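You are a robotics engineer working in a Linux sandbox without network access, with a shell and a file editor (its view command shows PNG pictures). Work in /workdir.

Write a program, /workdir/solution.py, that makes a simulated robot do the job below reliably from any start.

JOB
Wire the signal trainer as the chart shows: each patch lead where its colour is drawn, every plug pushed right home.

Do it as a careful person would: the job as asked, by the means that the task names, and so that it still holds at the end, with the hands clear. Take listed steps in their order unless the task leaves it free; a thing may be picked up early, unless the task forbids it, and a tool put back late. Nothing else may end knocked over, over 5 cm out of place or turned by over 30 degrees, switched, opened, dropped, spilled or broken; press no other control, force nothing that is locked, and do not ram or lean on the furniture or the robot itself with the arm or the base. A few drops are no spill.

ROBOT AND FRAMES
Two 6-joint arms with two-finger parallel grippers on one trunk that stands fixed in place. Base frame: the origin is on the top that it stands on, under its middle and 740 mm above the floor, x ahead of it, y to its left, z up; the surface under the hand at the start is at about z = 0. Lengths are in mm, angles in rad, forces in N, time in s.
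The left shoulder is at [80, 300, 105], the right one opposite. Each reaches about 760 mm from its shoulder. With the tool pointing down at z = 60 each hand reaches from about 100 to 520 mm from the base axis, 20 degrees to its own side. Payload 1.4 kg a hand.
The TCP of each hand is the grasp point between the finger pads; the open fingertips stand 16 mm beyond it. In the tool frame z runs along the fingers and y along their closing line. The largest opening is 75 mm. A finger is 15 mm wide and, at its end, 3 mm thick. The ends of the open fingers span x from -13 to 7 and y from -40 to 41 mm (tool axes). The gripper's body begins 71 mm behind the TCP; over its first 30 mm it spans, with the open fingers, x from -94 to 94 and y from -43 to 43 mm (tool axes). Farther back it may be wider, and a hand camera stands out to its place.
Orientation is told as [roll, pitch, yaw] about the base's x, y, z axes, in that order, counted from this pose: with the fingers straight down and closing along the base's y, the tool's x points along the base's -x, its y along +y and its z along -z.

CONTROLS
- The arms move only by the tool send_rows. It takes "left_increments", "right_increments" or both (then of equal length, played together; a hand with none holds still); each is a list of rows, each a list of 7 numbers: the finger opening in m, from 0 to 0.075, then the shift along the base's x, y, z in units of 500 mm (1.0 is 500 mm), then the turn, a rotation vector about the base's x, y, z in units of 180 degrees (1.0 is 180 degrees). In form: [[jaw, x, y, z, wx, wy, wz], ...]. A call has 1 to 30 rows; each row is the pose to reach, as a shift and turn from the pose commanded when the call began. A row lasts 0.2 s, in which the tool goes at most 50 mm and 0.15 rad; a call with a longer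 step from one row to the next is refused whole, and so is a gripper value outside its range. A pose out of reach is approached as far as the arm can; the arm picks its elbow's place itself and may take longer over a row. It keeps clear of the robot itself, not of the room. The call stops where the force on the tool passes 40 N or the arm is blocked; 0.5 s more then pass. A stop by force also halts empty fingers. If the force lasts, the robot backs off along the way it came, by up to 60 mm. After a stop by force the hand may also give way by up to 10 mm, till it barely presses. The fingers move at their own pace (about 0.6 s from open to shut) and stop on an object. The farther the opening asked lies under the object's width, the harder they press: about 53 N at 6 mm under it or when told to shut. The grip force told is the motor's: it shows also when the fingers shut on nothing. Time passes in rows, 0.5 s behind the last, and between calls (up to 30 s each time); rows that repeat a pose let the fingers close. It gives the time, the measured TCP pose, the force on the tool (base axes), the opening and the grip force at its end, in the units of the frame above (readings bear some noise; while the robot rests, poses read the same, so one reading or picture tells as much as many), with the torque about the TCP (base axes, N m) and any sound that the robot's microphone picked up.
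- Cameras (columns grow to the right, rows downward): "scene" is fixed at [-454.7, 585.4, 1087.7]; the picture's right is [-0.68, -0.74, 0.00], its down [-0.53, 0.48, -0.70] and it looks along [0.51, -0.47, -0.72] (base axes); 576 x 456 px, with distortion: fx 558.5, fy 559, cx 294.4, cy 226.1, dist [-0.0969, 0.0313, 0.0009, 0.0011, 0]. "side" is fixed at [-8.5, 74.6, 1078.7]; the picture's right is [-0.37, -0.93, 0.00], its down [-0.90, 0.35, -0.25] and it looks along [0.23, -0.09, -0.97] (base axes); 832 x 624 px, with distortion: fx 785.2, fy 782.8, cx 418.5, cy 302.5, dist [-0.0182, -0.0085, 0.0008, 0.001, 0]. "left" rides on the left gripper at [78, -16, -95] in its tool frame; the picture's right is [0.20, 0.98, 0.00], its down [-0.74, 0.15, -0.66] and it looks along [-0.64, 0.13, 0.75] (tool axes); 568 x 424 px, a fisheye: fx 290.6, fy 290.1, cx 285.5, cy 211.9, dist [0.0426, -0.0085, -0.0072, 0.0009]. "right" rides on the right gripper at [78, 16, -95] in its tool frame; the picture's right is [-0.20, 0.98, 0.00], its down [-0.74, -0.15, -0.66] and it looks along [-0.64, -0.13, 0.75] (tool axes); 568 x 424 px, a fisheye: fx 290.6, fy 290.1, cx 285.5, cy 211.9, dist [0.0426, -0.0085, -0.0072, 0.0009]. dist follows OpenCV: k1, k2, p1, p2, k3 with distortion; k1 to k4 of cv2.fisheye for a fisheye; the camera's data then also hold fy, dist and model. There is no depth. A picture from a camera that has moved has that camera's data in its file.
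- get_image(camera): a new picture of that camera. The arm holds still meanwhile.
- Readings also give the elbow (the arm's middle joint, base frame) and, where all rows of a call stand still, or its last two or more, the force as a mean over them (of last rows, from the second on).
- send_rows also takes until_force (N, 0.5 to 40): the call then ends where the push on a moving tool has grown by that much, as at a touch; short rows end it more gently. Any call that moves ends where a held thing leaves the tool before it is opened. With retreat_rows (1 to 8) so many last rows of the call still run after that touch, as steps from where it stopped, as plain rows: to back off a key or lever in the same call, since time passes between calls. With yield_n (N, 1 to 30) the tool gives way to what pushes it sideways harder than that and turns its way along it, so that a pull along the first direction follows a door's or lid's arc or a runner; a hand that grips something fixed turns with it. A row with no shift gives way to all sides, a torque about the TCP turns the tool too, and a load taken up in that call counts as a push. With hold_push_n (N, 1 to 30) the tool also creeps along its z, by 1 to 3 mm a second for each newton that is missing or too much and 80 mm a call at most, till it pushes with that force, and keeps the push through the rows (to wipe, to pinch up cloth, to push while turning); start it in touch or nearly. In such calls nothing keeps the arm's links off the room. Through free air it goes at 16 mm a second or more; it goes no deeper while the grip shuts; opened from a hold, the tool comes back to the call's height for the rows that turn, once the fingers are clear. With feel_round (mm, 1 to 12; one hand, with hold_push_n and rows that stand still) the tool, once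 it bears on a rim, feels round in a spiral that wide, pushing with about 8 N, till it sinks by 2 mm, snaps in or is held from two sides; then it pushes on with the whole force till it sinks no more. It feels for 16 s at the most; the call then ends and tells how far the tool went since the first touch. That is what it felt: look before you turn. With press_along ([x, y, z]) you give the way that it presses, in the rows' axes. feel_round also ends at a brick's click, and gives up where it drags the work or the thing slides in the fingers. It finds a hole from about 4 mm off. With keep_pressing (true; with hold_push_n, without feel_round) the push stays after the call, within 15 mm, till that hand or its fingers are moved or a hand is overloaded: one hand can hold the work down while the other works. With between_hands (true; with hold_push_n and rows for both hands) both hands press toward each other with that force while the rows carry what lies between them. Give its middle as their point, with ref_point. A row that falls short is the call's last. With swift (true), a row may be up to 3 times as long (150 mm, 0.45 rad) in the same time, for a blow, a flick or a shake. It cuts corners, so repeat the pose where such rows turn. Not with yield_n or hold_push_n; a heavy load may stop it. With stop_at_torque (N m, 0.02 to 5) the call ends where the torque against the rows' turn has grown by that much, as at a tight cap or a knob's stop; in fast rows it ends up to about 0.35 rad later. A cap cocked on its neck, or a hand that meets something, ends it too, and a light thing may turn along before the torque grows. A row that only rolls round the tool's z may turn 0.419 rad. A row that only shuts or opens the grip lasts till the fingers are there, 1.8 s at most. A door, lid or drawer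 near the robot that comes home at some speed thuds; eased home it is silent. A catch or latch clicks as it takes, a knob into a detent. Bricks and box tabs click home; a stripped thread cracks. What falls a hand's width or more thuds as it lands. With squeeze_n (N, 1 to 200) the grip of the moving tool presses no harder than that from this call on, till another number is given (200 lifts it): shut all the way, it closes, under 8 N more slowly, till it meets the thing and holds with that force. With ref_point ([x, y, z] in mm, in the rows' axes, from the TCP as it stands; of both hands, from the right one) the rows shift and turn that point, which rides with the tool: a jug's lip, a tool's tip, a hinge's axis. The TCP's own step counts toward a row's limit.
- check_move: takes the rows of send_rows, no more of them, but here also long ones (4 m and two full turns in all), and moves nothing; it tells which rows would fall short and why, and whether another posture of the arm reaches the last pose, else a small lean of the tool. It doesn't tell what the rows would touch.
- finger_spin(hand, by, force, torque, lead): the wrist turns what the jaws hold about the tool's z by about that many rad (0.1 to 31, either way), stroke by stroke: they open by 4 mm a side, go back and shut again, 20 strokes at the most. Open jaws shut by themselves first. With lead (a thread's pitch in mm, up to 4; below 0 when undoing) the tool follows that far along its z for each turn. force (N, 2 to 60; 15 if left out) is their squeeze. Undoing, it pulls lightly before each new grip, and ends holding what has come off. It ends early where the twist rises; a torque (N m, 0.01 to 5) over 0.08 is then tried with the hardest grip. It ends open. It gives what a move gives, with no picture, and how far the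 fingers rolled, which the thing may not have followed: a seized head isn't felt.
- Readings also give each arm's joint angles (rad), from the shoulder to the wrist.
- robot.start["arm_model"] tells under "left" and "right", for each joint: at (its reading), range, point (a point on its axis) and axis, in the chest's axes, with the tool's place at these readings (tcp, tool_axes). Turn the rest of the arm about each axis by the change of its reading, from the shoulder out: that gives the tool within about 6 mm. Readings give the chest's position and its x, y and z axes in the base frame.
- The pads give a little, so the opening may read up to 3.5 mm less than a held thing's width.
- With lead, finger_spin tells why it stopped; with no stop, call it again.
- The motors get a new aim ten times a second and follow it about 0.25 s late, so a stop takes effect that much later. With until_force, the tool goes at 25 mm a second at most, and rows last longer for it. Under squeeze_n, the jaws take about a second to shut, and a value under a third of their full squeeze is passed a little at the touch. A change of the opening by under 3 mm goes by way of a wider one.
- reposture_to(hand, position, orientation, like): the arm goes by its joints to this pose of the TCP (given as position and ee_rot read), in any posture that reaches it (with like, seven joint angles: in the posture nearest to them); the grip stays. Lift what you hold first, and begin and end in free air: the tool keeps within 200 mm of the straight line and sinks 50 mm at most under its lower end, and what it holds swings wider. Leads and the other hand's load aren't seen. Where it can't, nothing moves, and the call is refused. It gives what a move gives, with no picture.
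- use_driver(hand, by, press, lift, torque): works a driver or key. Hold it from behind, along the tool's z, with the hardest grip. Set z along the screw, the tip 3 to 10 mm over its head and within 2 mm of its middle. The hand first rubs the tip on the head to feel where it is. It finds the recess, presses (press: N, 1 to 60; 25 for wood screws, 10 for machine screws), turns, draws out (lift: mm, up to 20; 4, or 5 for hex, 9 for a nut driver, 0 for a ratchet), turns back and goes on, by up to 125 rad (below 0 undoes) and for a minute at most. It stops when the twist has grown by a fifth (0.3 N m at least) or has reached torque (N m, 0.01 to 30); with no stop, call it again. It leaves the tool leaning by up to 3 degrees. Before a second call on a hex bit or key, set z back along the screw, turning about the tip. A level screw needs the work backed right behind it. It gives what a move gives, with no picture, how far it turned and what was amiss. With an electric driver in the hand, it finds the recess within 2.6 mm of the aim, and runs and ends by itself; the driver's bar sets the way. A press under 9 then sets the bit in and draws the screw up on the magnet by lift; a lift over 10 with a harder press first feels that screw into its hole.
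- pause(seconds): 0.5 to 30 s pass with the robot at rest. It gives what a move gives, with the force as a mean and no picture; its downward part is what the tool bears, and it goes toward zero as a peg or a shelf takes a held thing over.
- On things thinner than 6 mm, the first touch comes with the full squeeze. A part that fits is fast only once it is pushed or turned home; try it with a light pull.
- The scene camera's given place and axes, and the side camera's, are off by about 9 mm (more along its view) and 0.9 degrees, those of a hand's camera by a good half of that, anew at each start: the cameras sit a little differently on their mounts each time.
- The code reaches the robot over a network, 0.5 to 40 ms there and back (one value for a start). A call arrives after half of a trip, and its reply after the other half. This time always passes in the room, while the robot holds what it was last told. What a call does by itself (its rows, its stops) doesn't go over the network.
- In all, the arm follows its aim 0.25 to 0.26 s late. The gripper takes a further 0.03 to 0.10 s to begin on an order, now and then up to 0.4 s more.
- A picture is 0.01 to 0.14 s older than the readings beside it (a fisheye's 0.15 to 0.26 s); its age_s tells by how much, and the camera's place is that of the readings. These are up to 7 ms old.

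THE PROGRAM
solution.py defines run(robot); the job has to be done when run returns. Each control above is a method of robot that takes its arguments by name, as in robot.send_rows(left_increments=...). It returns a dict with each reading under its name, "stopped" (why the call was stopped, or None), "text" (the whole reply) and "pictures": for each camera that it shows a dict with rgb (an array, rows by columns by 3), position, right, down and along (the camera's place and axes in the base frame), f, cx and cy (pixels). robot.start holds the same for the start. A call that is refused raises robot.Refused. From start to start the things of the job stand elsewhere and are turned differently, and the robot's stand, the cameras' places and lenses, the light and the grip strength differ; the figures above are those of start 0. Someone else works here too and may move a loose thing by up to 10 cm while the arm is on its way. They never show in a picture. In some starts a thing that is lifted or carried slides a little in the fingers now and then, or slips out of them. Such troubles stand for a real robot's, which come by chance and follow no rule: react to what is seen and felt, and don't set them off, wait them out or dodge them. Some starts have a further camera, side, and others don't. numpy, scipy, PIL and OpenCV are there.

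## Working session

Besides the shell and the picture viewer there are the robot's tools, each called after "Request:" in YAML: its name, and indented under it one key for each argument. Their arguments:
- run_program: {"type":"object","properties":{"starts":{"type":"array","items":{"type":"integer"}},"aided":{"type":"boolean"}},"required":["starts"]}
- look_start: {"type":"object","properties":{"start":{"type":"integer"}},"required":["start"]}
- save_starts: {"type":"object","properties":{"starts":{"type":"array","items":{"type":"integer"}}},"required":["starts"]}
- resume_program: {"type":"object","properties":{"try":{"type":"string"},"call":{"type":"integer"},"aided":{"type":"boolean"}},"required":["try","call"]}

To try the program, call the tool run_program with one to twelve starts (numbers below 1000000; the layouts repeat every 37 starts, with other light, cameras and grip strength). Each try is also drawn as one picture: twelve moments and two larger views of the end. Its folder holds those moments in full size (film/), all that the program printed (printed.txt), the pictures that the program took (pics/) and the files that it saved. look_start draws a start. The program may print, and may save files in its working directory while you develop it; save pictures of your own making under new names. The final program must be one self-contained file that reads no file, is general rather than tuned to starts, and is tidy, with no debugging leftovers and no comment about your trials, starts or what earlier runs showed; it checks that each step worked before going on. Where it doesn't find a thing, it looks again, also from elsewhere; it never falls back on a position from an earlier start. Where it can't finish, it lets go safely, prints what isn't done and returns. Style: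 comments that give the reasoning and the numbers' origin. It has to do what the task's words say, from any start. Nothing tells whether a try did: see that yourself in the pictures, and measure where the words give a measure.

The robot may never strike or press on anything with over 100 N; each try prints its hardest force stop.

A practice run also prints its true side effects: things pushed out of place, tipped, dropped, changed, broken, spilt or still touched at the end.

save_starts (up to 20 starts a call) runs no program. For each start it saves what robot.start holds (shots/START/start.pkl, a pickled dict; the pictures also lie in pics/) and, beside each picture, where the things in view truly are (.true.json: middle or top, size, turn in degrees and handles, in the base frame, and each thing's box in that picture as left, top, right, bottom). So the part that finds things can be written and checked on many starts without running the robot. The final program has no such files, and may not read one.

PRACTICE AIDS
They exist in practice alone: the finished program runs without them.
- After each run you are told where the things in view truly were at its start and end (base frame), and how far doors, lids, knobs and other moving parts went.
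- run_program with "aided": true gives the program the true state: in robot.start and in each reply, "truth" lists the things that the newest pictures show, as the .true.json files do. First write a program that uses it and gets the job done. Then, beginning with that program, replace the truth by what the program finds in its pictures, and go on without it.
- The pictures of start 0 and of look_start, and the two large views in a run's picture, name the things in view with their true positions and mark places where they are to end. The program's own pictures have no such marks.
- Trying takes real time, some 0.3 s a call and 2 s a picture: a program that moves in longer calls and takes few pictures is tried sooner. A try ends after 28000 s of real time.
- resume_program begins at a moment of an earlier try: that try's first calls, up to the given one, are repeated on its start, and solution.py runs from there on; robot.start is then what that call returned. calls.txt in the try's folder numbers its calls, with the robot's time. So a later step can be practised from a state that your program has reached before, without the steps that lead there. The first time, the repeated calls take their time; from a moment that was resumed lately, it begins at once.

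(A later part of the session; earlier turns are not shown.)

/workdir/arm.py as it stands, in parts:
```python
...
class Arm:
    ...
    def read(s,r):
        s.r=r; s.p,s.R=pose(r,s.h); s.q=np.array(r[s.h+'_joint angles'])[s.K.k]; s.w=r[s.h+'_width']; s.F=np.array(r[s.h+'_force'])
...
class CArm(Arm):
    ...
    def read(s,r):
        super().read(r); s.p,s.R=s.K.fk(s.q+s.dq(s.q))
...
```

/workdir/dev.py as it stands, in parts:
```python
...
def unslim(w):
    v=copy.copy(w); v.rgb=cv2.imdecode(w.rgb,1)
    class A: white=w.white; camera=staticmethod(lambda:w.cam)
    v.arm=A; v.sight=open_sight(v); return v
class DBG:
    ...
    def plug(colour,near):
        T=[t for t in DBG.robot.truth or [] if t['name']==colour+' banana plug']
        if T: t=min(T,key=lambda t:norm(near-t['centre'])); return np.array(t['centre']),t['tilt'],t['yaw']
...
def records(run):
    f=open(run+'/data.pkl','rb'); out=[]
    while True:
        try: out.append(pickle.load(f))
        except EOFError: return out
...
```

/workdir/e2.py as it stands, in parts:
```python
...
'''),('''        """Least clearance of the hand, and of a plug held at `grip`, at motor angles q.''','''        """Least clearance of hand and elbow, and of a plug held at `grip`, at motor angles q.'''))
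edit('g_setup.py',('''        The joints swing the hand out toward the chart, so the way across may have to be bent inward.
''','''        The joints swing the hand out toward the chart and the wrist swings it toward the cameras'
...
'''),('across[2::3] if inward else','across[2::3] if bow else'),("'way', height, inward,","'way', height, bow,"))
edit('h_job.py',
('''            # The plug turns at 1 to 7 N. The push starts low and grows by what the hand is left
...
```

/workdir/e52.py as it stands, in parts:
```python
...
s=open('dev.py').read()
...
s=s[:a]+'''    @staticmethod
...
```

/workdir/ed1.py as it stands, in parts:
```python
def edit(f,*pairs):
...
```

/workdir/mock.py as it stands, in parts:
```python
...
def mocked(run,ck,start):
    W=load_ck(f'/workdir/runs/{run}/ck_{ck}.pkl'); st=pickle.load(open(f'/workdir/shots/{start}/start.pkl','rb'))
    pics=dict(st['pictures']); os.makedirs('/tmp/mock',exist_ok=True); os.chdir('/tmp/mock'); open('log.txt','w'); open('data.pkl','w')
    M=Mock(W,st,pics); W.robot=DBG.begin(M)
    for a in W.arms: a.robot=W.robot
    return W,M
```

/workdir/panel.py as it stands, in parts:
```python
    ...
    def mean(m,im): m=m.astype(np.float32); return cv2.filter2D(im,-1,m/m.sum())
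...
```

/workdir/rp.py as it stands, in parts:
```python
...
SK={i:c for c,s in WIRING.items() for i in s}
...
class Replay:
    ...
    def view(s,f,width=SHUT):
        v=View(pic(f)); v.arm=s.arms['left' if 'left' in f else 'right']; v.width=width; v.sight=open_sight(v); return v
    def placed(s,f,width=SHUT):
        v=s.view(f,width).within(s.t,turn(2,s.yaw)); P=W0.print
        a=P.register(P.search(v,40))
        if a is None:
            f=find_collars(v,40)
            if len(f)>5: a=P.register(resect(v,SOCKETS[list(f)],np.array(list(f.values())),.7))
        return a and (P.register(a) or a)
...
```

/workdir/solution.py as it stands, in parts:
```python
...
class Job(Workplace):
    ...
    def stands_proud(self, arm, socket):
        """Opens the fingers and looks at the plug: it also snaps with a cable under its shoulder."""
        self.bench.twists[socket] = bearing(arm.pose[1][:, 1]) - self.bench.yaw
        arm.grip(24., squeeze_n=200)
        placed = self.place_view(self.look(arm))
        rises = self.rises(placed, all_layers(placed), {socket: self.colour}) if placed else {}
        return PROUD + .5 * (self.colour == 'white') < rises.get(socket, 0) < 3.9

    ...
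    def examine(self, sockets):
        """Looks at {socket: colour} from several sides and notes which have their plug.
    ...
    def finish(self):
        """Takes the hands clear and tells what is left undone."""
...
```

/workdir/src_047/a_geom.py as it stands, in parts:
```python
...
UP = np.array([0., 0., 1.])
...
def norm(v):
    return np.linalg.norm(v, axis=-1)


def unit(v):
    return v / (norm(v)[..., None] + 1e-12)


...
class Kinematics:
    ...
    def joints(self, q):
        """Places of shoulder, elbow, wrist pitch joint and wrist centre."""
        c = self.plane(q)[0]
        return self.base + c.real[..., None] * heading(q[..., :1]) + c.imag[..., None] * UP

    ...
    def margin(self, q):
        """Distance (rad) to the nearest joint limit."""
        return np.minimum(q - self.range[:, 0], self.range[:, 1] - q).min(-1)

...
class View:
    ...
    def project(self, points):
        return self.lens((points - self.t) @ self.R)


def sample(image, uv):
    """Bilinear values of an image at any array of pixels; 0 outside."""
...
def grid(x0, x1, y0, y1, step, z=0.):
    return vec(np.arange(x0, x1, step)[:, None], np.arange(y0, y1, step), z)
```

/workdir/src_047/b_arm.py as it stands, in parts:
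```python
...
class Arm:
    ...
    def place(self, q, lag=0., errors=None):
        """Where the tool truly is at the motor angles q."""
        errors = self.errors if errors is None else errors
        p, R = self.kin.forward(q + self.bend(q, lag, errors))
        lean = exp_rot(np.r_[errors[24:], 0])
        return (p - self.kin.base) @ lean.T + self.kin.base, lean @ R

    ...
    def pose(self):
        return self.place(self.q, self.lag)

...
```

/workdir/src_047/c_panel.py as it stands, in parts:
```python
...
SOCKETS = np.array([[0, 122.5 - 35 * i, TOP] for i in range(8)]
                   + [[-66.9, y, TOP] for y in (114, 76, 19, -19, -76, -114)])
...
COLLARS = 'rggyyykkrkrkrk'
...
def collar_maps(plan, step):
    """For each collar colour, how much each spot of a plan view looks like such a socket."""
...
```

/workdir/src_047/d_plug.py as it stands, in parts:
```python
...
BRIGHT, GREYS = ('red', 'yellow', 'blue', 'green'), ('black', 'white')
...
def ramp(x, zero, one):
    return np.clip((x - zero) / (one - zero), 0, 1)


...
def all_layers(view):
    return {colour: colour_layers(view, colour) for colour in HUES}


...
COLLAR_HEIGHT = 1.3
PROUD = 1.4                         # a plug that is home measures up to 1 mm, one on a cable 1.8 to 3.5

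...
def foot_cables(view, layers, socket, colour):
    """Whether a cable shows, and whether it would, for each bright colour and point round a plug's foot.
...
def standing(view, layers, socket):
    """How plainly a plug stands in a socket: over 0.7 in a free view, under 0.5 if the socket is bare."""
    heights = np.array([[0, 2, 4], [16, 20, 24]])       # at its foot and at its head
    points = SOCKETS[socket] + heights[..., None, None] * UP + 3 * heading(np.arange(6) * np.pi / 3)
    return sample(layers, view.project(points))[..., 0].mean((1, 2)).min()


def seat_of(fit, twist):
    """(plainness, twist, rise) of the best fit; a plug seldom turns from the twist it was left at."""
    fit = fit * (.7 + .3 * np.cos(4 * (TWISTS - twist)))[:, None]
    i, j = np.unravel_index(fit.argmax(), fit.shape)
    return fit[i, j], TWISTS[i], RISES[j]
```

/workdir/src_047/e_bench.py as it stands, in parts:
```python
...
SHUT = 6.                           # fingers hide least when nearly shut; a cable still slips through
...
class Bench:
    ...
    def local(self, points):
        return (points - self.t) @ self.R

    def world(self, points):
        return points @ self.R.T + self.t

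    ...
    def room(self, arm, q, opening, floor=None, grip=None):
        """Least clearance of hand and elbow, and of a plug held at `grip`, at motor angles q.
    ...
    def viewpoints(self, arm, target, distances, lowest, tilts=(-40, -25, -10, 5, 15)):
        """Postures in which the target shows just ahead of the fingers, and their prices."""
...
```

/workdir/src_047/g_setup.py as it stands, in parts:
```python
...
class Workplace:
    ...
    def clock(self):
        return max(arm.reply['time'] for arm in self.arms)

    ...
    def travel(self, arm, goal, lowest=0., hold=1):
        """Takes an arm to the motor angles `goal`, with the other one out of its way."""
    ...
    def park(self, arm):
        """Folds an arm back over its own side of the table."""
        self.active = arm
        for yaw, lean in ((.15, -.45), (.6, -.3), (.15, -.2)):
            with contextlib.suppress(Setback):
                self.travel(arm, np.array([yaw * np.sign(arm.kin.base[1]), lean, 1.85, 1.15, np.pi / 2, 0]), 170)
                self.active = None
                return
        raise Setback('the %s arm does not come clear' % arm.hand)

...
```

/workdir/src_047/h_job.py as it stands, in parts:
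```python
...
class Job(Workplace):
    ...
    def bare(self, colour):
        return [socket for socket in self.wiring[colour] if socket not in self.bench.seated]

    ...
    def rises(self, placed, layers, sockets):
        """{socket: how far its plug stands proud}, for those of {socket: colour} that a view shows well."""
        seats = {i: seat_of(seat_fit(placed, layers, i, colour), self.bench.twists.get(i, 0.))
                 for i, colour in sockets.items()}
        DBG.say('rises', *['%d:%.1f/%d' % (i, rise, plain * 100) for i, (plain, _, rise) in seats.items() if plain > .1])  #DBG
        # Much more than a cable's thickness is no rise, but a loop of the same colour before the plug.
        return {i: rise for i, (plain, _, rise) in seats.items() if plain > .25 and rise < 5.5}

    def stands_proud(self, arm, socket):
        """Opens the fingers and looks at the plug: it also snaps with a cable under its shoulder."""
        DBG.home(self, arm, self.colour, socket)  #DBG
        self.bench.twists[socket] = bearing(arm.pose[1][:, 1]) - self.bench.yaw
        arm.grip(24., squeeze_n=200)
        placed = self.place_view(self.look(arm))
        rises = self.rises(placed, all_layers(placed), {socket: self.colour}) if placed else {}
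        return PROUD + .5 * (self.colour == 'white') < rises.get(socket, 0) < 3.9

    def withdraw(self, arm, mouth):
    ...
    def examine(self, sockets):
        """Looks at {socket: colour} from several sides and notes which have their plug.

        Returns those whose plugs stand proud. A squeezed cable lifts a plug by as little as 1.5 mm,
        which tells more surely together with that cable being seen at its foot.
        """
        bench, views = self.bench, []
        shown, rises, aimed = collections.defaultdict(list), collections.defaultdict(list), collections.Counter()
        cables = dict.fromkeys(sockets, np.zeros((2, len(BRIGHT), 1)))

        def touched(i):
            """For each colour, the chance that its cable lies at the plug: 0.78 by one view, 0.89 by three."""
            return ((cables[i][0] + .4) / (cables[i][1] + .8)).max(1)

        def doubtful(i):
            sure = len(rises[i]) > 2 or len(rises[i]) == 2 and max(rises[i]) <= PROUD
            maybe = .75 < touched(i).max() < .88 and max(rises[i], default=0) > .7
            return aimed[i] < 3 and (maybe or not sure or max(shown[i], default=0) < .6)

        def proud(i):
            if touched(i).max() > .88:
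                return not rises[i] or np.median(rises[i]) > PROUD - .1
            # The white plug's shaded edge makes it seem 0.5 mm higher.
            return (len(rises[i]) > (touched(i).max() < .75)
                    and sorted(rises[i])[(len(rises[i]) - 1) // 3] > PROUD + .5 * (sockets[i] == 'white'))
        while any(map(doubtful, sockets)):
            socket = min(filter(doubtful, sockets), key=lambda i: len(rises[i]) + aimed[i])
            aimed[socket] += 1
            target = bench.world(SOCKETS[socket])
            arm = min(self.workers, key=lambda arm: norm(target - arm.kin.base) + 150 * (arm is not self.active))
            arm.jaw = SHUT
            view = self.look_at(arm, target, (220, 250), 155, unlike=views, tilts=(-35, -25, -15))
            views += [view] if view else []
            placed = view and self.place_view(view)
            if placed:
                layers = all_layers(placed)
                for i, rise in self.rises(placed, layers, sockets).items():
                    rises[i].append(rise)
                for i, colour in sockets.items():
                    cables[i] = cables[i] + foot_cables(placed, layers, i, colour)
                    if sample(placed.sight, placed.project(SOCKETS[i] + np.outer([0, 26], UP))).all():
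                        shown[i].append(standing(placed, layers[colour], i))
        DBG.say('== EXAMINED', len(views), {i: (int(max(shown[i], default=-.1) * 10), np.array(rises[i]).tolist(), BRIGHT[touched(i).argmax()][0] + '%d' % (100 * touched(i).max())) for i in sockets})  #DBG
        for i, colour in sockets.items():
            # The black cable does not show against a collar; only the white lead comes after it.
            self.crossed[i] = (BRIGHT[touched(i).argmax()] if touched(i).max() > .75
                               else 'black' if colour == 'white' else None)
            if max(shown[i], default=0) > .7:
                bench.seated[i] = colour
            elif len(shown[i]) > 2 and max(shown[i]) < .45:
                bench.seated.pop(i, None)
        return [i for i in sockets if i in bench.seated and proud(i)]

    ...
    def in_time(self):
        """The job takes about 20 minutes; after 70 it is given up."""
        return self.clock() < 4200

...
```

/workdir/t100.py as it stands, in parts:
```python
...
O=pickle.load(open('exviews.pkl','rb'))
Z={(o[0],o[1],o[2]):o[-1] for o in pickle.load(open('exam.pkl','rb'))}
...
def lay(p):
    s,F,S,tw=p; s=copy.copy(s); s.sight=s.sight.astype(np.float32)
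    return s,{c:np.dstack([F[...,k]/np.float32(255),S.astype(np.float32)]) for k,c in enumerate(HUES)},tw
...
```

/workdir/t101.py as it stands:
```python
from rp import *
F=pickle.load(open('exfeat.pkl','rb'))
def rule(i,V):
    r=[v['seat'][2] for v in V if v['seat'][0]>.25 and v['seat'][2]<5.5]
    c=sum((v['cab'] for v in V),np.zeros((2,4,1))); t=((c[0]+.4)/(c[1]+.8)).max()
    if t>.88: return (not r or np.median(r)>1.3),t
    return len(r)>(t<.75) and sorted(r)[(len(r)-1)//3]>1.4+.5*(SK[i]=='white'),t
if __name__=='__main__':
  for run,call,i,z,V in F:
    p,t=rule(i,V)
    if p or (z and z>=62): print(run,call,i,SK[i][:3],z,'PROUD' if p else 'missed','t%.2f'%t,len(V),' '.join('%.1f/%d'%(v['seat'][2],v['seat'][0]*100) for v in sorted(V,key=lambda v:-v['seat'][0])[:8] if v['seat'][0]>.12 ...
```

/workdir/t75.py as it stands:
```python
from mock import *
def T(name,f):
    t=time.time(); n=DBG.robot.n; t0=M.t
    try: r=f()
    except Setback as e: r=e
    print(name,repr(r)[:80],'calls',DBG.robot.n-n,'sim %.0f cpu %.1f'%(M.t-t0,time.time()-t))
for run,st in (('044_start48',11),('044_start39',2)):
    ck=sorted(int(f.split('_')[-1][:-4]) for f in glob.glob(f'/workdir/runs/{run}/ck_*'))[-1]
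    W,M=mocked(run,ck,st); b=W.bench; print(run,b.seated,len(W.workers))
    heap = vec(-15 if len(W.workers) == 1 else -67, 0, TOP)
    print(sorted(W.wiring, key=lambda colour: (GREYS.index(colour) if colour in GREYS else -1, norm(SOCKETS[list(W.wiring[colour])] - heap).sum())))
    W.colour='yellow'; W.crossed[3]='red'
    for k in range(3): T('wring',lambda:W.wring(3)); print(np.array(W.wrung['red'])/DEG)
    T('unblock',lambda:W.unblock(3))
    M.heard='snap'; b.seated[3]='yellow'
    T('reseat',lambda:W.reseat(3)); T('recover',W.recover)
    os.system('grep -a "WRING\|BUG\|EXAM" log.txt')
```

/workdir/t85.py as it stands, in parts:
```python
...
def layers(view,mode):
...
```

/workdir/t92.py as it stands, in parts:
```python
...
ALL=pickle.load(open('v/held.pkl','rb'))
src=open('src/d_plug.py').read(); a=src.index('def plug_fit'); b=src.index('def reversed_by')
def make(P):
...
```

```bash
cd /workdir && cat > t103.py <<'EOF'
from t100 import *
def coll(k):
    run,call,i,views=O[k]; out=[]
    for p in views:
        v,L,tw=lay(p); sp=SOCKETS[i]+grid(-15,15.1,-15,15.1,1.)
        out.append((collar_maps(sample(v.rgb,v.project(sp)),1.)[COLLARS[i]][14:17,14:17].max(),standing(v,L[SK[i]],i),sample(v.sight,v.project(SOCKETS[i]+np.outer([0,26],UP))).all()))
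    return run,call,i,Z.get((run,call,i),60 if run[:3]=='047' else 'bare'),np.array(out).reshape(-1,3)
R=Pool(2).map(coll,range(len(O)),10)
for run,call,i,z,a in R:
    a=a[a[:,2]>0]
    if len(a) and a[:,1].max()<.6: print(run,call,i,SK[i],z,' '.join('%.2f/%.2f'%tuple(x[:2]) for x in a))
for i in SK:
    a=np.vstack([a for run,call,j,z,a in R if j==i and (z in(60,61) or i in (7,13) and z is None)]); a=a[a[:,2]>0]
    print(i,SK[i],len(a),'weak %.2f'%(a[:,1]<.45).mean(),'weak&collar>.3: %d, >.5: %d'%(((a[:,1]<.45)&(a[:,0]>.3)).sum(),((a[:,1]<.45)&(a[:,0]>.5)).sum()),end=' | ')
EOF
python3 t103.py | cut -c1-1500; cat > t104.py <<'EOF'
from mock import *
W,M=mocked('046_start78',1040,4); a=W.arms[1]; b=W.bench
for lean,el,wr in ((-.45,1.85,1.15),(-.45,1.6,1.15),(-.45,1.45,1.15),(-.3,1.4,1.15),(-.6,1.6,1.15),(-.3,1.6,1.15),(-.2,1.4,1.15),(-.45,1.6,1.4)):
    q=np.array([-.15,lean,el,wr,np.pi/2,0]); p,R=a.place(q); print(lean,el,wr,p,R[:,2].round(2),a.kin.joints(q)[1].round(),round(b.room(a,q,24)),round(a.kin.margin(q),2))
print(a.kin.range.round(2).tolist())
EOF
python3 t104.py
```

```text
047_start152 1399 10 red 60 0.19/0.12 0.00/0.27 0.75/0.53
044_start37 788 5 white bare 0.98/0.00 0.90/0.21 0.99/0.00 0.81/0.01 0.36/0.02
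044_start37 942 5 white bare 0.96/0.00 0.93/0.00 0.00/0.02 0.23/0.18 0.94/0.00 0.88/0.09
044_start39 400 0 red bare 0.65/0.00 0.94/0.00 0.96/0.00 0.34/0.00
044_start39 1192 0 red bare 0.95/0.00 0.94/0.00 0.07/0.00
044_start40 557 13 black bare 0.96/0.17 0.96/0.00 0.96/0.00 0.97/0.00
044_start46 1006 13 black bare 0.96/0.33 0.96/0.00 0.96/0.00 0.97/0.16 0.97/0.00 0.97/0.00
044_start46 1543 7 black None 0.96/0.11 0.99/0.01 0.96/0.00
044_start48 875 12 white bare 0.96/0.00 0.96/0.00 0.96/0.00
044_start58 1169 5 white bare 0.94/0.00 0.15/0.00 0.95/0.09 0.00/0.02
044_start61 833 5 white bare 0.97/0.00 0.96/0.00 0.99/0.00 0.83/0.03 0.92/0.00
045_start38 881 5 white bare 0.96/0.00 0.93/0.00 0.98/0.05 0.00/0.03 0.48/0.02
045_start41 832 13 black bare 0.97/0.00 0.97/0.00 0.96/0.00
045_start41 944 13 black bare 0.97/0.04 0.97/0.00 0.97/0.01 0.96/0.00 0.97/0.00 0.98/0.00
045_start41 1407 5 white bare 0.94/0.00 0.98/0.00 0.97/0.00 0.00/0.50 0.66/0.01
045_start77 766 5 white bare 0.96/0.00 0.95/0.00 0.91/0.02 0.87/0.03 0.72/0.08 0.97/0.00
045_start77 766 12 white None 0.97/0.00 0.94/0.00 0.96/0.00 0.92/0.05 0.90/0.07 0.78/0.05
045_start95 1545 5 white bare 0.91/0.00 0.84/0.00 0.95/0.02 0.64/0.02 0.73/0.02
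045_start98 910 5 white bare 0.98/0.00 0.98/0.00 0.99/0.00 0.96/0.13 0.93/0.01
46_start114 526 13 black bare 0.96/0.38 0.96/0.00 0.97/0.00 0.97/0.00 0.97/0.00
46_start132 833 5 white bare 0.97/0.00 0.96/0.00 0.29/0.18 0.90/0.00
046_start44 797 5 white bare 0.97/0.00 0.97/0.00 0.97/0.00 0.95/0.04
046_start44 1047 5 white bare 0.97/0.00 0.96/0.00 0.96/0.00
046_start44 1128 5 white bare 0.96/0.00 0.97/0.00 0.97/0.02 0.97/0.01
046_start49 294 2 green bare 0.97/0.00 0.98/0.00 0.96/0.00
046_start49 402 2 green bare 0.97/0.00 0.96/0.00 0.98/0.00
046_start49 650 2 green bare 0.97/0.00 0.96/0.00 0.98/0.00
046_start49 661 2 green bare 0.98/0.00 0.97/0.00 0.99/0.00
046_start49 1543 5 white bare 0.95/0.00 0.98/0.00 0.00/0.09 0.87/0.00 0.81/0.03
046_start49 1543 12 white 60.0 0.26/0.33 0.13/0.03 0.00/0.60 0.00/0.55 0.00/0.48 0.15/0.31
046_start52 750 11 green 60.0 0.29/0.57 0.39/0.26 0.59/0.43 0.66/0.54 0.18/0.01 0.85/0.31 0.48/0.48 0.08/0.25 0.40/0.51 0.88/0.54 0.60/0.49
046_start57 410 0 red bare 0.95/0.00 0.89/0.06 0.96/0.00 0.92/0.00 0.78/0.05
046_start57 752 13 black bare 0.96/0.20 0.96/0.00 0.97/0.00 0.97/0.00 0.97/0.00 0.97/0.00
046_start63 259 2 green bare 0.99/0.00 0.99/0.00 0.95/0.00 0.99/0.00
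046_start63 1324 11 green 69.0 0.55/0.00 0.97/0.00 0.96/0.00 0.46/0.00 0.99/0.00
046_start78 745 13 black bare 0.96/0.04 0.96/0.00 0.96/0.05 0.96/0.00 0.97/0.00 0.97/0.00
046_start78 1058 5 white bare 0.95/0.00 0.96/0.00 0.95/0.00 0.85/0.01
046_start78 1500 5 white bare 0.95/0.00 0.97/0.00 0.96/0.00 0.90/0.00
0 red 581 weak 0.15 weak&collar>.3: 51, >.5: 41 | 10 red 687 weak 0.29 weak&collar>.3: 88, >.5: 65 | 3 yellow 522 weak 0.15 weak&collar>.3: 34, >.5: 23 | 8 yellow 621 weak 0.18 weak&collar>.3: 10, >.5: 5 | 6 blue 601 weak 0.22 weak&collar>.3: 41, >.5: 27 | 9 blue 609 weak 0.31 weak&collar>.3: 83, >.5: 52 | 2 green 605 weak 0.37 weak&collar>.3: 93, >.5: 71 | 11 green 687 weak 0.29 weak&collar>.3: 81, >.5: 58 | 5 white 554 weak 0.45 weak&collar>.3: 17, >.5: 5 | 12 white 677 weak 0.35 weak&collar>.3: 42, >.5: 6 | 7 black 639 weak 0.23 weak&collar>.3: 72, >.5: 54 | 13 black 611 weak 0.17 weak&collar>.3: 16, >.5: 13 | Traceback (most recent call last):
  File "/workdir/t104.py", line 2, in <module>
    W,M=mocked('046_start78',1040,4); a=W.arms[1]; b=W.bench
        ~~~~~~^^^^^^^^^^^^^^^^^^^^^^
  File "/workdir/mock.py", line 23, in mocked
    W=load_ck(f'/workdir/runs/{run}/ck_{ck}.pkl'); st=pickle.load(open(f'/workdir/shots/{start}/start.pkl','rb'))
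  File "/workdir/dev.py", line 148, in load_ck
    W=pickle.load(gzip.open(f,'rb'))[0]
                  ~~~~~~~~~^^^^^^^^
    binary_file = GzipFile(filename, gz_mode, compresslevel)
    fileobj = self.myfileobj = builtins.open(filename, mode or 'rb')
                               ~~~~~~~~~~~~~^^^^^^^^^^^^^^^^^^^^^^^^
FileNotFoundError: [Errno 2] No such file or directory: '/workdir/runs/046_start78/ck_1040.pkl'
```

```bash
cd /workdir && cat > t105.py <<'EOF'
from t101 import *
for lo,hi,thr,wd in ((.12,.5,1.2,.6),(.2,.5,1.2,.6),(.2,.45,1.3,.5),(.2,.45,1.2,.6),(.2,.4,1.3,.6)):
    P=[];N=[]
    for run,call,i,z,V in F:
        p,t=rule(i,V); s=np.array([v['seat'] for v in V]).reshape(-1,3)
        w=ramp(s[:,0],lo,hi)*(s[:,2]<5.5); g=np.clip((s[:,2]-thr-.5*(SK[i]=='white'))/wd,-1,1); S=(w*g).sum()
        S=S if t>.85 or S>.7*w.sum() else min(S,0)
        if z and 62<=z<66: P.append(round(S,2))
        elif z==60: N.append(round(S,2))
    print(lo,hi,thr,wd,'pos',np.sort(P)[:8],'neg',np.sort(N)[::-1][:8])
A=np.array([(np.degrees(np.arcsin(unit(v['eye'])[2])),norm(v['eye']),v['seat'][0],v['seat'][2],i) for run,call,i,z,V in F if z==60 for v in V if v['free']])
for grp in ((0,2,3,10),(5,12),(6,8,9,11)):
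  print(grp)
  for e in range(24,60,6):
    print('  el',e,*['d%d n%d pl %.2f bad %.2f |'%(d,m.sum(),A[m,2].mean(),((A[m,2]>.25)&(A[m,3]>1.4+.5*(5 in grp))&(A[m,3]<5.5)).mean()) for d in (160,200,240) for m in [np.isin(A[:,4],grp)&(A[:,0]>=e)&(A[:,0]<e+6)&(A[:,1]>=d)&(A[:,1]<d+40)] if m.sum()>3])
EOF
python3 t105.py; sed -i "s/W,M=mocked('046_start78',1040,4)/W,M=mocked('046_start78',max(c for c in (int(f.split('_')[-1][:-4]) for f in glob.glob('\/workdir\/runs\/046_start78\/ck_*')) if c<1041),4)/" t104.py; python3 t104.py
```

```text
0.12 0.5 1.2 0.6 pos [-1.3  0.   0.3  1.1  1.5  1.5  2.   2.2] neg [2.2 1.2 1.  0.8 0.7 0.4 0.4 0.3]
0.2 0.5 1.2 0.6 pos [-1.2 -0.2  0.2  0.8  1.3  1.4  2.   2. ] neg [2.2 1.  0.8 0.6 0.5 0.2 0.2 0.1]
0.2 0.45 1.3 0.5 pos [-1.9 -0.2  0.2  0.8  1.2  1.4  1.8  2. ] neg [2.2 1.  0.9 0.7 0.6 0.3 0.2 0.2]
0.2 0.45 1.2 0.6 pos [-1.4 -0.2  0.2  1.   1.4  1.6  2.   2. ] neg [2.2 1.  0.9 0.7 0.6 0.3 0.2 0.2]
0.2 0.4 1.3 0.6 pos [-1.8 -0.3  0.2  0.9  1.3  1.5  1.6  2. ] neg [2.3 1.  1.  0.7 0.7 0.3 0.3 0.2]
(0, 2, 3, 10)
  el 24
  el 30 d240 n254 pl 0.19 bad 0.04 |
  el 36 d200 n71 pl 0.30 bad 0.01 | d240 n119 pl 0.16 bad 0.01 |
  el 42 d160 n6 pl 0.26 bad 0.00 | d200 n34 pl 0.33 bad 0.00 | d240 n222 pl 0.15 bad 0.03 |
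  el 48 d160 n4 pl 0.39 bad 0.25 | d200 n100 pl 0.19 bad 0.00 | d240 n75 pl 0.15 bad 0.00 |
  el 54 d200 n220 pl 0.12 bad 0.00 | d240 n84 pl 0.10 bad 0.01 |
(5, 12)
  el 24
  el 30 d240 n123 pl 0.40 bad 0.05 |
  el 36 d200 n57 pl 0.44 bad 0.00 | d240 n59 pl 0.45 bad 0.08 |
  el 42 d160 n13 pl 0.39 bad 0.00 | d200 n46 pl 0.44 bad 0.02 | d240 n93 pl 0.44 bad 0.02 |
  el 48 d160 n12 pl 0.58 bad 0.00 | d200 n68 pl 0.40 bad 0.03 | d240 n50 pl 0.52 bad 0.02 |
  el 54 d200 n90 pl 0.17 bad 0.02 | d240 n23 pl 0.23 bad 0.04 |
(6, 8, 9, 11)
  el 24
  el 30 d200 n6 pl 0.55 bad 0.00 | d240 n262 pl 0.57 bad 0.03 |
  el 36 d200 n139 pl 0.70 bad 0.03 | d240 n125 pl 0.51 bad 0.04 |
  el 42 d160 n19 pl 0.91 bad 0.00 | d200 n88 pl 0.76 bad 0.00 | d240 n222 pl 0.54 bad 0.03 |
  el 48 d160 n24 pl 0.82 bad 0.00 | d200 n113 pl 0.54 bad 0.03 | d240 n87 pl 0.54 bad 0.00 |
  el 54 d160 n8 pl 0.20 bad 0.12 | d200 n202 pl 0.22 bad 0.01 | d240 n57 pl 0.32 bad 0.02 |
-0.45 1.85 1.15 [ 275.1 -330.2  209.4] [ 0.5 -0.1 -0.9] [ -34. -286.  343.] 70 0.39
-0.45 1.6 1.15 [ 297.8 -333.7  290.5] [ 0.7 -0.1 -0.7] [ -34. -286.  343.] 104 0.39
-0.45 1.45 1.15 [ 301.6 -334.3  341. ] [ 0.8 -0.1 -0.6] [ -34. -286.  343.] 120 0.39
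-0.3 1.4 1.15 [ 336.5 -339.6  321.4] [ 0.7 -0.1 -0.7] [   3. -291.  357.] 125 0.39
-0.6 1.6 1.15 [ 267.5 -329.2  321.4] [ 0.8 -0.1 -0.6] [ -68. -281.  323.] 104 0.39
-0.3 1.6 1.15 [ 323.1 -337.5  255.3] [ 0.6 -0.1 -0.8] [   3. -291.  357.] 105 0.39
-0.2 1.4 1.15 [ 356.8 -342.6  294.3] [ 0.7 -0.1 -0.8] [  28. -295.  364.] 125 0.39
-0.45 1.6 1.4 [ 244.  -325.6  264.1] [ 0.5 -0.1 -0.9] [ -34. -286.  343.] 65 0.14
[[-2.58, 3.02], [-1.54, 2.06], [0.6, 3.05], [-1.54, 1.54], [0.03, 3.11], [-2.06, 2.06]]
```

```bash
cd /workdir && cat > e3.py <<'EOF'
from ed1 import edit
edit('d_plug.py',
("PROUD = 1.4                         # a plug that is home measures up to 1 mm, one on a cable 1.8 to 3.5",
 "PROUD = 1.2                         # a plug that is home measures up to 1 mm, one on a cable 1.5 to 4"),
('''    """How plainly a plug stands in a socket: over 0.7 in a free view, under 0.5 if the socket is bare."""''',
 '''    """How plainly a plug stands in a socket: over 0.7 in a free view, but less if it is hidden or shaded."""'''),
('''def seat_of(fit, twist):''',
'''def open_collar(view, socket):
    """How plainly a socket's whole collar shows: over 0.9 if it is bare and in free view."""
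    plan = sample(view.rgb, view.project(SOCKETS[socket] + grid(-15, 16, -15, 16, 1.)))
    return collar_maps(plan, 1.)[COLLARS[socket]][14:17, 14:17].max()


def seat_of(fit, twist):'''))
edit('g_setup.py',
('''        """Folds an arm back over its own side of the table."""
        self.active = arm
        for yaw, lean in ((.15, -.45), (.6, -.3), (.15, -.2)):
            with contextlib.suppress(Setback):
                self.travel(arm, np.array([yaw * np.sign(arm.kin.base[1]), lean, 1.85, 1.15, np.pi / 2, 0]), 170)
''','''        """Folds an arm back over its own side of the table, the hand 320 mm up; no lead arches over 240 mm."""
        self.active = arm
        for yaw, lean, elbow in ((.15, -.45, 1.5), (.6, -.3, 1.4), (.15, -.2, 1.3)):
            with contextlib.suppress(Setback):
                self.travel(arm, np.array([yaw * np.sign(arm.kin.base[1]), lean, elbow, 1.15, np.pi / 2, 0]), 170)
'''))
edit('h_job.py',
('''        """{socket: how far its plug stands proud}, for those of {socket: colour} that a view shows well."""''',
 '''        """{socket: (how plainly a view shows its plug's foot, how far that stands proud)} for {socket: colour}."""'''),
('''        # Much more than a cable's thickness is no rise, but a loop of the same colour before the plug.
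        return {i: rise for i, (plain, _, rise) in seats.items() if plain > .25 and rise < 5.5}
''','''        # Much more than a cable's thickness is no rise, but a loop of the same colour before the plug.
        # The white plug's shaded edge makes it seem 0.5 mm higher.
        return {i: (plain * (rise < 5.5), rise - .5 * (sockets[i] == 'white')) for i, (plain, _, rise) in seats.items()}
'''),
('''        rises = self.rises(placed, all_layers(placed), {socket: self.colour}) if placed else {}
        return PROUD + .5 * (self.colour == 'white') < rises.get(socket, 0) < 3.9
''','''        plain, rise = self.rises(placed, all_layers(placed), {socket: self.colour})[socket] if placed else (0, 0)
        return plain > .25 and PROUD + .2 < rise < 3.9
'''),
('''        Returns those whose plugs stand proud. A squeezed cable''','''        def touched(i):''',
'''        Returns those whose plugs stand proud. Each view has up to one vote on that, by how plainly it
        shows the plug's foot. A squeezed cable lifts a plug by as little as 1.5 mm, which tells more
        surely together with that cable being seen at its foot.
        """
        bench, views = self.bench, []
        shown, vacant, aimed, lead, votes = (collections.Counter() for _ in range(5))
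        cables = dict.fromkeys(sockets, np.zeros((2, len(BRIGHT), 1)))

'''),
('''        def doubtful(i):''','''            aimed[socket] += 1''',
'''        def doubtful(i):
            if shown[i] < .6:
                return aimed[i] < (3 if vacant[i] > 1 else 6)
            cable = touched(i).max()
            return abs(lead[i] - .5) < 1.5 + (cable > .85) and aimed[i] < (6 if cable > .75 else 3)

        def proud(i):
            return lead[i] > 1 and (touched(i).max() > .85 or lead[i] > .7 * votes[i])
        while any(map(doubtful, sockets)):
            socket = min(filter(doubtful, sockets), key=lambda i: votes[i] + aimed[i])
'''),
("tilts=(-35, -25, -15))","tilts=(-33, -26, -19))"),
('''                for i, rise in self.rises(placed, layers, sockets).items():''','''        for i, colour in sockets.items():
            # The black cable''',
'''                for i, (plain, rise) in self.rises(placed, layers, sockets).items():
                    votes[i] += ramp(plain, .2, .45)
                    lead[i] += ramp(plain, .2, .45) * np.clip((rise - PROUD) / .6, -1, 1)
                    cables[i] = cables[i] + foot_cables(placed, layers, i, sockets[i])
                    if sample(placed.sight, placed.project(SOCKETS[i] + np.outer([0, 26], UP))).all():
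                        stands = standing(placed, layers[sockets[i]], i)
                        shown[i] = max(shown[i], stands)
                        vacant[i] += bool(stands < .4 and open_collar(placed, i) > .88)
        DBG.say('== EXAMINED', len(views), {i: '%.1f %d %.1f/%.1f %.2f' % (shown[i], vacant[i], lead[i], votes[i], touched(i).max()) for i in sockets})  #DBG
'''),
('''            if max(shown[i], default=0) > .7:
                bench.seated[i] = colour
            elif len(shown[i]) > 2 and max(shown[i]) < .45:
''','''            # A plug that does not show may only be hidden; it is gone if its socket is seen bare.
            if shown[i] > .7:
                bench.seated[i] = colour
            elif vacant[i] > 1:
'''),
('''        """The job takes about 20 minutes; after 70 it is given up."""
        return self.clock() < 4200''','''        """The job takes about 25 minutes; after twice that it is given up."""
        return self.clock() < 3000'''))
EOF
cat ed1.py; python3 e3.py; grep -n "def examine" -A56 src/h_job.py | cut -c1-150
```

```text
def edit(f,*pairs):
    s=open('src/'+f).read()
    for p in pairs:
        if len(p)==2:
            assert s.count(p[0])==1,(f,s.count(p[0]),p[0][:70]); s=s.replace(*p)
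        else:
            assert s.count(p[0])==1,(f,s.count(p[0]),p[0][:70]); a=s.index(p[0]); b=s.index(p[1],a) if p[1] else len(s); s=s[:a]+p[2]+s[b:]
    open('src/'+f,'w').write(s)
684:    def examine(self, sockets):
685-        """Looks at {socket: colour} from several sides and notes which have their plug.
686-
687-        Returns those whose plugs stand proud. Each view has up to one vote on that, by how plainly it
688-        shows the plug's foot. A squeezed cable lifts a plug by as little as 1.5 mm, which tells more
689-        surely together with that cable being seen at its foot.
690-        """
691-        bench, views = self.bench, []
692-        shown, vacant, aimed, lead, votes = (collections.Counter() for _ in range(5))
693-        cables = dict.fromkeys(sockets, np.zeros((2, len(BRIGHT), 1)))
694-
695-        def touched(i):
696-            """For each colour, the chance that its cable lies at the plug: 0.78 by one view, 0.89 by three."""
697-            return ((cables[i][0] + .4) / (cables[i][1] + .8)).max(1)
698-
699-        def doubtful(i):
700-            if shown[i] < .6:
701-                return aimed[i] < (3 if vacant[i] > 1 else 6)
702-            cable = touched(i).max()
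703-            return abs(lead[i] - .5) < 1.5 + (cable > .85) and aimed[i] < (6 if cable > .75 else 3)
704-
705-        def proud(i):
706-            return lead[i] > 1 and (touched(i).max() > .85 or lead[i] > .7 * votes[i])
707-        while any(map(doubtful, sockets)):
708-            socket = min(filter(doubtful, sockets), key=lambda i: votes[i] + aimed[i])
709-            aimed[socket] += 1
710-            target = bench.world(SOCKETS[socket])
711-            arm = min(self.workers, key=lambda arm: norm(target - arm.kin.base) + 150 * (arm is not self.active))
712-            arm.jaw = SHUT
713-            view = self.look_at(arm, target, (220, 250), 155, unlike=views, tilts=(-33, -26, -19))
714-            views += [view] if view else []
715-            placed = view and self.place_view(view)
716-            if placed:
717-                layers = all_layers(placed)
718-                for i, (plain, rise) in self.rises(placed, layers, sockets).items():
719-                    votes[i] += ramp(plain, .2, .45)
720-                    lead[i] += ramp(plain, .2, .45) * np.clip((rise - PROUD) / .6, -1, 1)
721-                    cables[i] = cables[i] + foot_cables(placed, layers, i, sockets[i])
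722-                    if sample(placed.sight, placed.project(SOCKETS[i] + np.outer([0, 26], UP))).all():
723-                        stands = standing(placed, layers[sockets[i]], i)
724-                        shown[i] = max(shown[i], stands)
725-                        vacant[i] += bool(stands < .4 and open_collar(placed, i) > .88)
726-        DBG.say('== EXAMINED', len(views), {i: '%.1f %d %.1f/%.1f %.2f' % (shown[i], vacant[i], lead[i], votes[i], touched(i).max()) for i in sock
727-        for i, colour in sockets.items():
728-            # The black cable does not show against a collar; only the white lead comes after it.
729-            self.crossed[i] = (BRIGHT[touched(i).argmax()] if touched(i).max() > .75
730-                               else 'black' if colour == 'white' else None)
731-            # A plug that does not show may only be hidden; it is gone if its socket is seen bare.
732-            if shown[i] > .7:
733-                bench.seated[i] = colour
734-            elif vacant[i] > 1:
735-                bench.seated.pop(i, None)
736-        return [i for i in sockets if i in bench.seated and proud(i)]
737-
738-    def holds(self, socket, angle=0.):
739-        """Ways to grip a seated plug by its sides and turn it by an angle, as (price, arm, camera side, slant)."""
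740-        bench, swing = self.bench, np.linspace(0, angle, 1 + int(abs(angle) / .25))
```

```bash
cd /workdir && python3 - <<'EOF'
import re
s=open('src/h_job.py').read()
s=s.replace('lead[i]','majority[i]').replace('aimed, lead, votes','aimed, majority, votes')
open('src/h_job.py','w').write(s)
EOF
python3 build.py; cat > t106.py <<'EOF'
from mock import *
import re
for d in sorted(glob.glob('/workdir/runs/046_*'))+sorted(glob.glob('/workdir/runs/045_*'))[:5]:
    run=d.split('/')[-1]; st=int(run[9:])%37
    if not os.path.exists(f'/workdir/shots/{st}/start.pkl'): st=4
    ck=max(int(f.split('_')[-1][:-4]) for f in glob.glob(d+'/ck_*'))
    W,M=mocked(run,ck,st); b=W.bench; out=[]
    for i in (0,2,3,5,6,7,8,13):
        t=b.world(SOCKETS[i]); arm=min(W.workers,key=lambda a:norm(t-a.kin.base)); arm.jaw=SHUT
        n=[(b.viewpoints(arm,t,(220,250),155,tilts=T)[1]<2.5).sum() for T in ((-35,-25,-15),(-33,-26,-19))]
        out.append('%d/%d'%tuple(n))
    for a in W.workers:
        a.held=a.tether=None; W.park(a); out.append(str(b.local(a.pose[0]).round()))
    print(run,*out)
EOF
python3 t106.py & cat > t107.py <<'EOF'
from t100 import *
def coll(k):
    run,call,i,views=O[k]; sh=0; va=0
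    for p in views:
        v,L,tw=lay(p)
        if sample(v.sight,v.project(SOCKETS[i]+np.outer([0,26],UP))).all():
            s=standing(v,L[SK[i]],i); sh=max(sh,s); va+=bool(s<.4 and open_collar(v,i)>.88)
    return run,call,i,Z.get((run,call,i),60 if run[:3]=='047' else 'bare'),round(float(sh),2),va
R=list(map(coll,range(len(O))))
print([r for r in R if r[3]=='bare' and r[5]<2 and r[4]<=.7 or r[3]!='bare' and r[5]>1 and r[4]<=.7])
print([r for r in R if r[3]!='bare' and r[5]>1 and r[4]>.7][:20])
EOF
python3 t107.py; wait
```

```text
unused top set()
unused attrs set()
lines 2554 longest 120
046_start114 30/30 30/30 30/30 30/30 30/30 26/28 28/28 30/30 [-55.  19. 339.]
046_start132 30/30 30/30 26/28 26/26 26/26 26/26 29/29 26/27 [ 47. 322. 334.] [-103. -338.  347.]
046_start44 30/30 30/30 30/30 30/30 30/30 30/30 30/30 30/30 [-77.   1. 332.]
046_start45 23/24 22/22 22/22 22/22 23/24 22/24 20/22 21/22 [-51.   3. 360.]
046_start49 30/30 30/30 30/30 30/30 30/30 30/30 28/29 30/30 [-56.  13. 340.]
046_start51 30/30 30/30 30/30 26/28 26/27 26/26 24/24 28/29 [-60.  66. 340.]
046_start52 31/22 30/22 29/22 31/22 31/22 33/30 22/15 26/22 [ 24.   7. 345.]
046_start54 27/28 27/28 26/28 26/27 26/26 23/26 30/30 30/30 [-128.   59.  332.]
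046_start57 26/27 26/28 26/28 26/28 26/28 26/26 30/30 30/30 [-140.   -9.  333.]
046_start59 33/28 33/26 30/30 30/30 30/30 30/30 35/28 29/30 [ 31. 386. 343.] [ -51. -284.  332.]
046_start63 30/30 30/30 30/30 30/30 30/30 30/30 24/24 30/30 [-28.  18. 338.]
046_start78 32/30 32/30 32/30 32/30 32/30 32/30 25/26 26/27 [  4. -34. 324.]
045_start38 31/26 15/21 20/23 26/26 26/28 26/28 33/28 30/30 [-106.  391.  337.] [-102. -284.  337.]
045_start41 32/30 32/30 31/30 32/30 32/30 32/30 25/26 25/26 [  6. -34. 322.]
045_start43 30/30 26/27 27/28 30/30 30/30 30/30 30/30 30/30 [-65. 391. 331.] [ -22. -278.  329.]
045_start50 26/28 26/28 26/28 26/27 26/26 26/26 26/30 26/28 [-79.  61. 346.]
045_start56 28/28 28/28 28/28 30/30 30/30 30/30 13/13 28/30 [ 20.  27. 326.]
[('044_start46', 1543, 7, None, 0.11, 3), ('045_start77', 766, 12, None, 0.07, 5), ('046_start63', 1324, 11, 69.0, 0.0, 3)]
[('047_start152', 1255, 10, 60, 1.0, 3), ('047_start30', 1679, 2, 60, 1.0, 2), ('047_start28', 1647, 5, 60, 0.86, 2), ('047_start33', 1201, 10, 60, 0.98, 3), ('044_start39', 1399, 2, 60.0, 1.0, 3), ('044_start42', 803, 7, None, 1.0, 2), ('044_start48', 1635, 9, 61.0, 1.0, 2), ('044_start53', 997, 11, 60.0, 0.99, 2), ('044_start53', 997, 3, 60.0, 1.0, 2), ('045_start43', 992, 2, 60.0, 1.0, 2), ('045_start56', 1080, 0, None, 0.99, 2), ('045_start76', 967, 3, 60.0, 1.0, 3), ('046_start51', 917, 10, 60.0, 0.98, 2), ('046_start52', 750, 2, 60.0, 1.0, 2), ('046_start57', 1067, 2, 60.0, 1.0, 2), ('046_start63', 1080, 10, 60.0, 1.0, 3), ('046_start63', 1080, 7, None, 1.0, 2)]
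```

```bash
cd /workdir && cat > t108.py <<'EOF'
from mock import *
d='/workdir/runs/046_start132'; ck=max(int(f.split('_')[-1][:-4]) for f in glob.glob(d+'/ck_*'))
W,M=mocked('046_start132',ck,132%37); b=W.bench
V=[r for r in records(d) if r[1]=='view' and 1040<r[0]<=1104]; print(len(V))
it=iter(V*9)
W.look_at=lambda *a,**k: unslim(next(it)[2])
W.tell=print
print(W.examine(dict(b.seated)),b.seated,W.crossed)
W.colour='red'; arm=W.workers[-1]; W.look=lambda a:unslim(V[3][2]); print(W.stands_proud(arm,10),W.stands_proud(arm,0))
W.place_view=lambda v:None; print(W.stands_proud(arm,10))
W.active=arm; W.finish()
EOF
(STRIP=1 python3 t108.py 2>&1 | tail -8 | cut -c1-400) & (STRIP=1 python3 t75.py 2>&1 | tail -8 | cut -c1-200); wait; grep -c DBG solution.py; python3 -c "import ast;ast.parse(open('solution.py').read())"; cp solution.py final_048.py; rm -rf src_048; cp -r src src_048
```

```text
11
[10] {11: 'green', 2: 'green', 0: 'red', 8: 'yellow', 3: 'yellow', 9: 'blue', 6: 'blue', 7: 'black', 13: 'black', 12: 'white', 5: 'white', 10: 'red'} {5: 'black', 12: 'green', 2: 'red', 11: 'red', 0: 'blue', 10: 'green', 3: 'yellow', 8: None, 6: None, 9: None, 7: None, 13: None}
False False
False
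not done: the plug in SENSOR + was not seen right home
wring None calls 18 sim 28 cpu 2.4
[  0. 120. 210. 300.]
unblock None calls 20 sim 23 cpu 1.2
 2133 s  the plug in OUT 1 stands proud; seating it anew
 2133 s  sweeping the socket clear
 2133 s  the yellow plug is in OUT 1
reseat None calls 23 sim 36 cpu 0.9
recover None calls 3 sim 3 cpu 0.0
0
```

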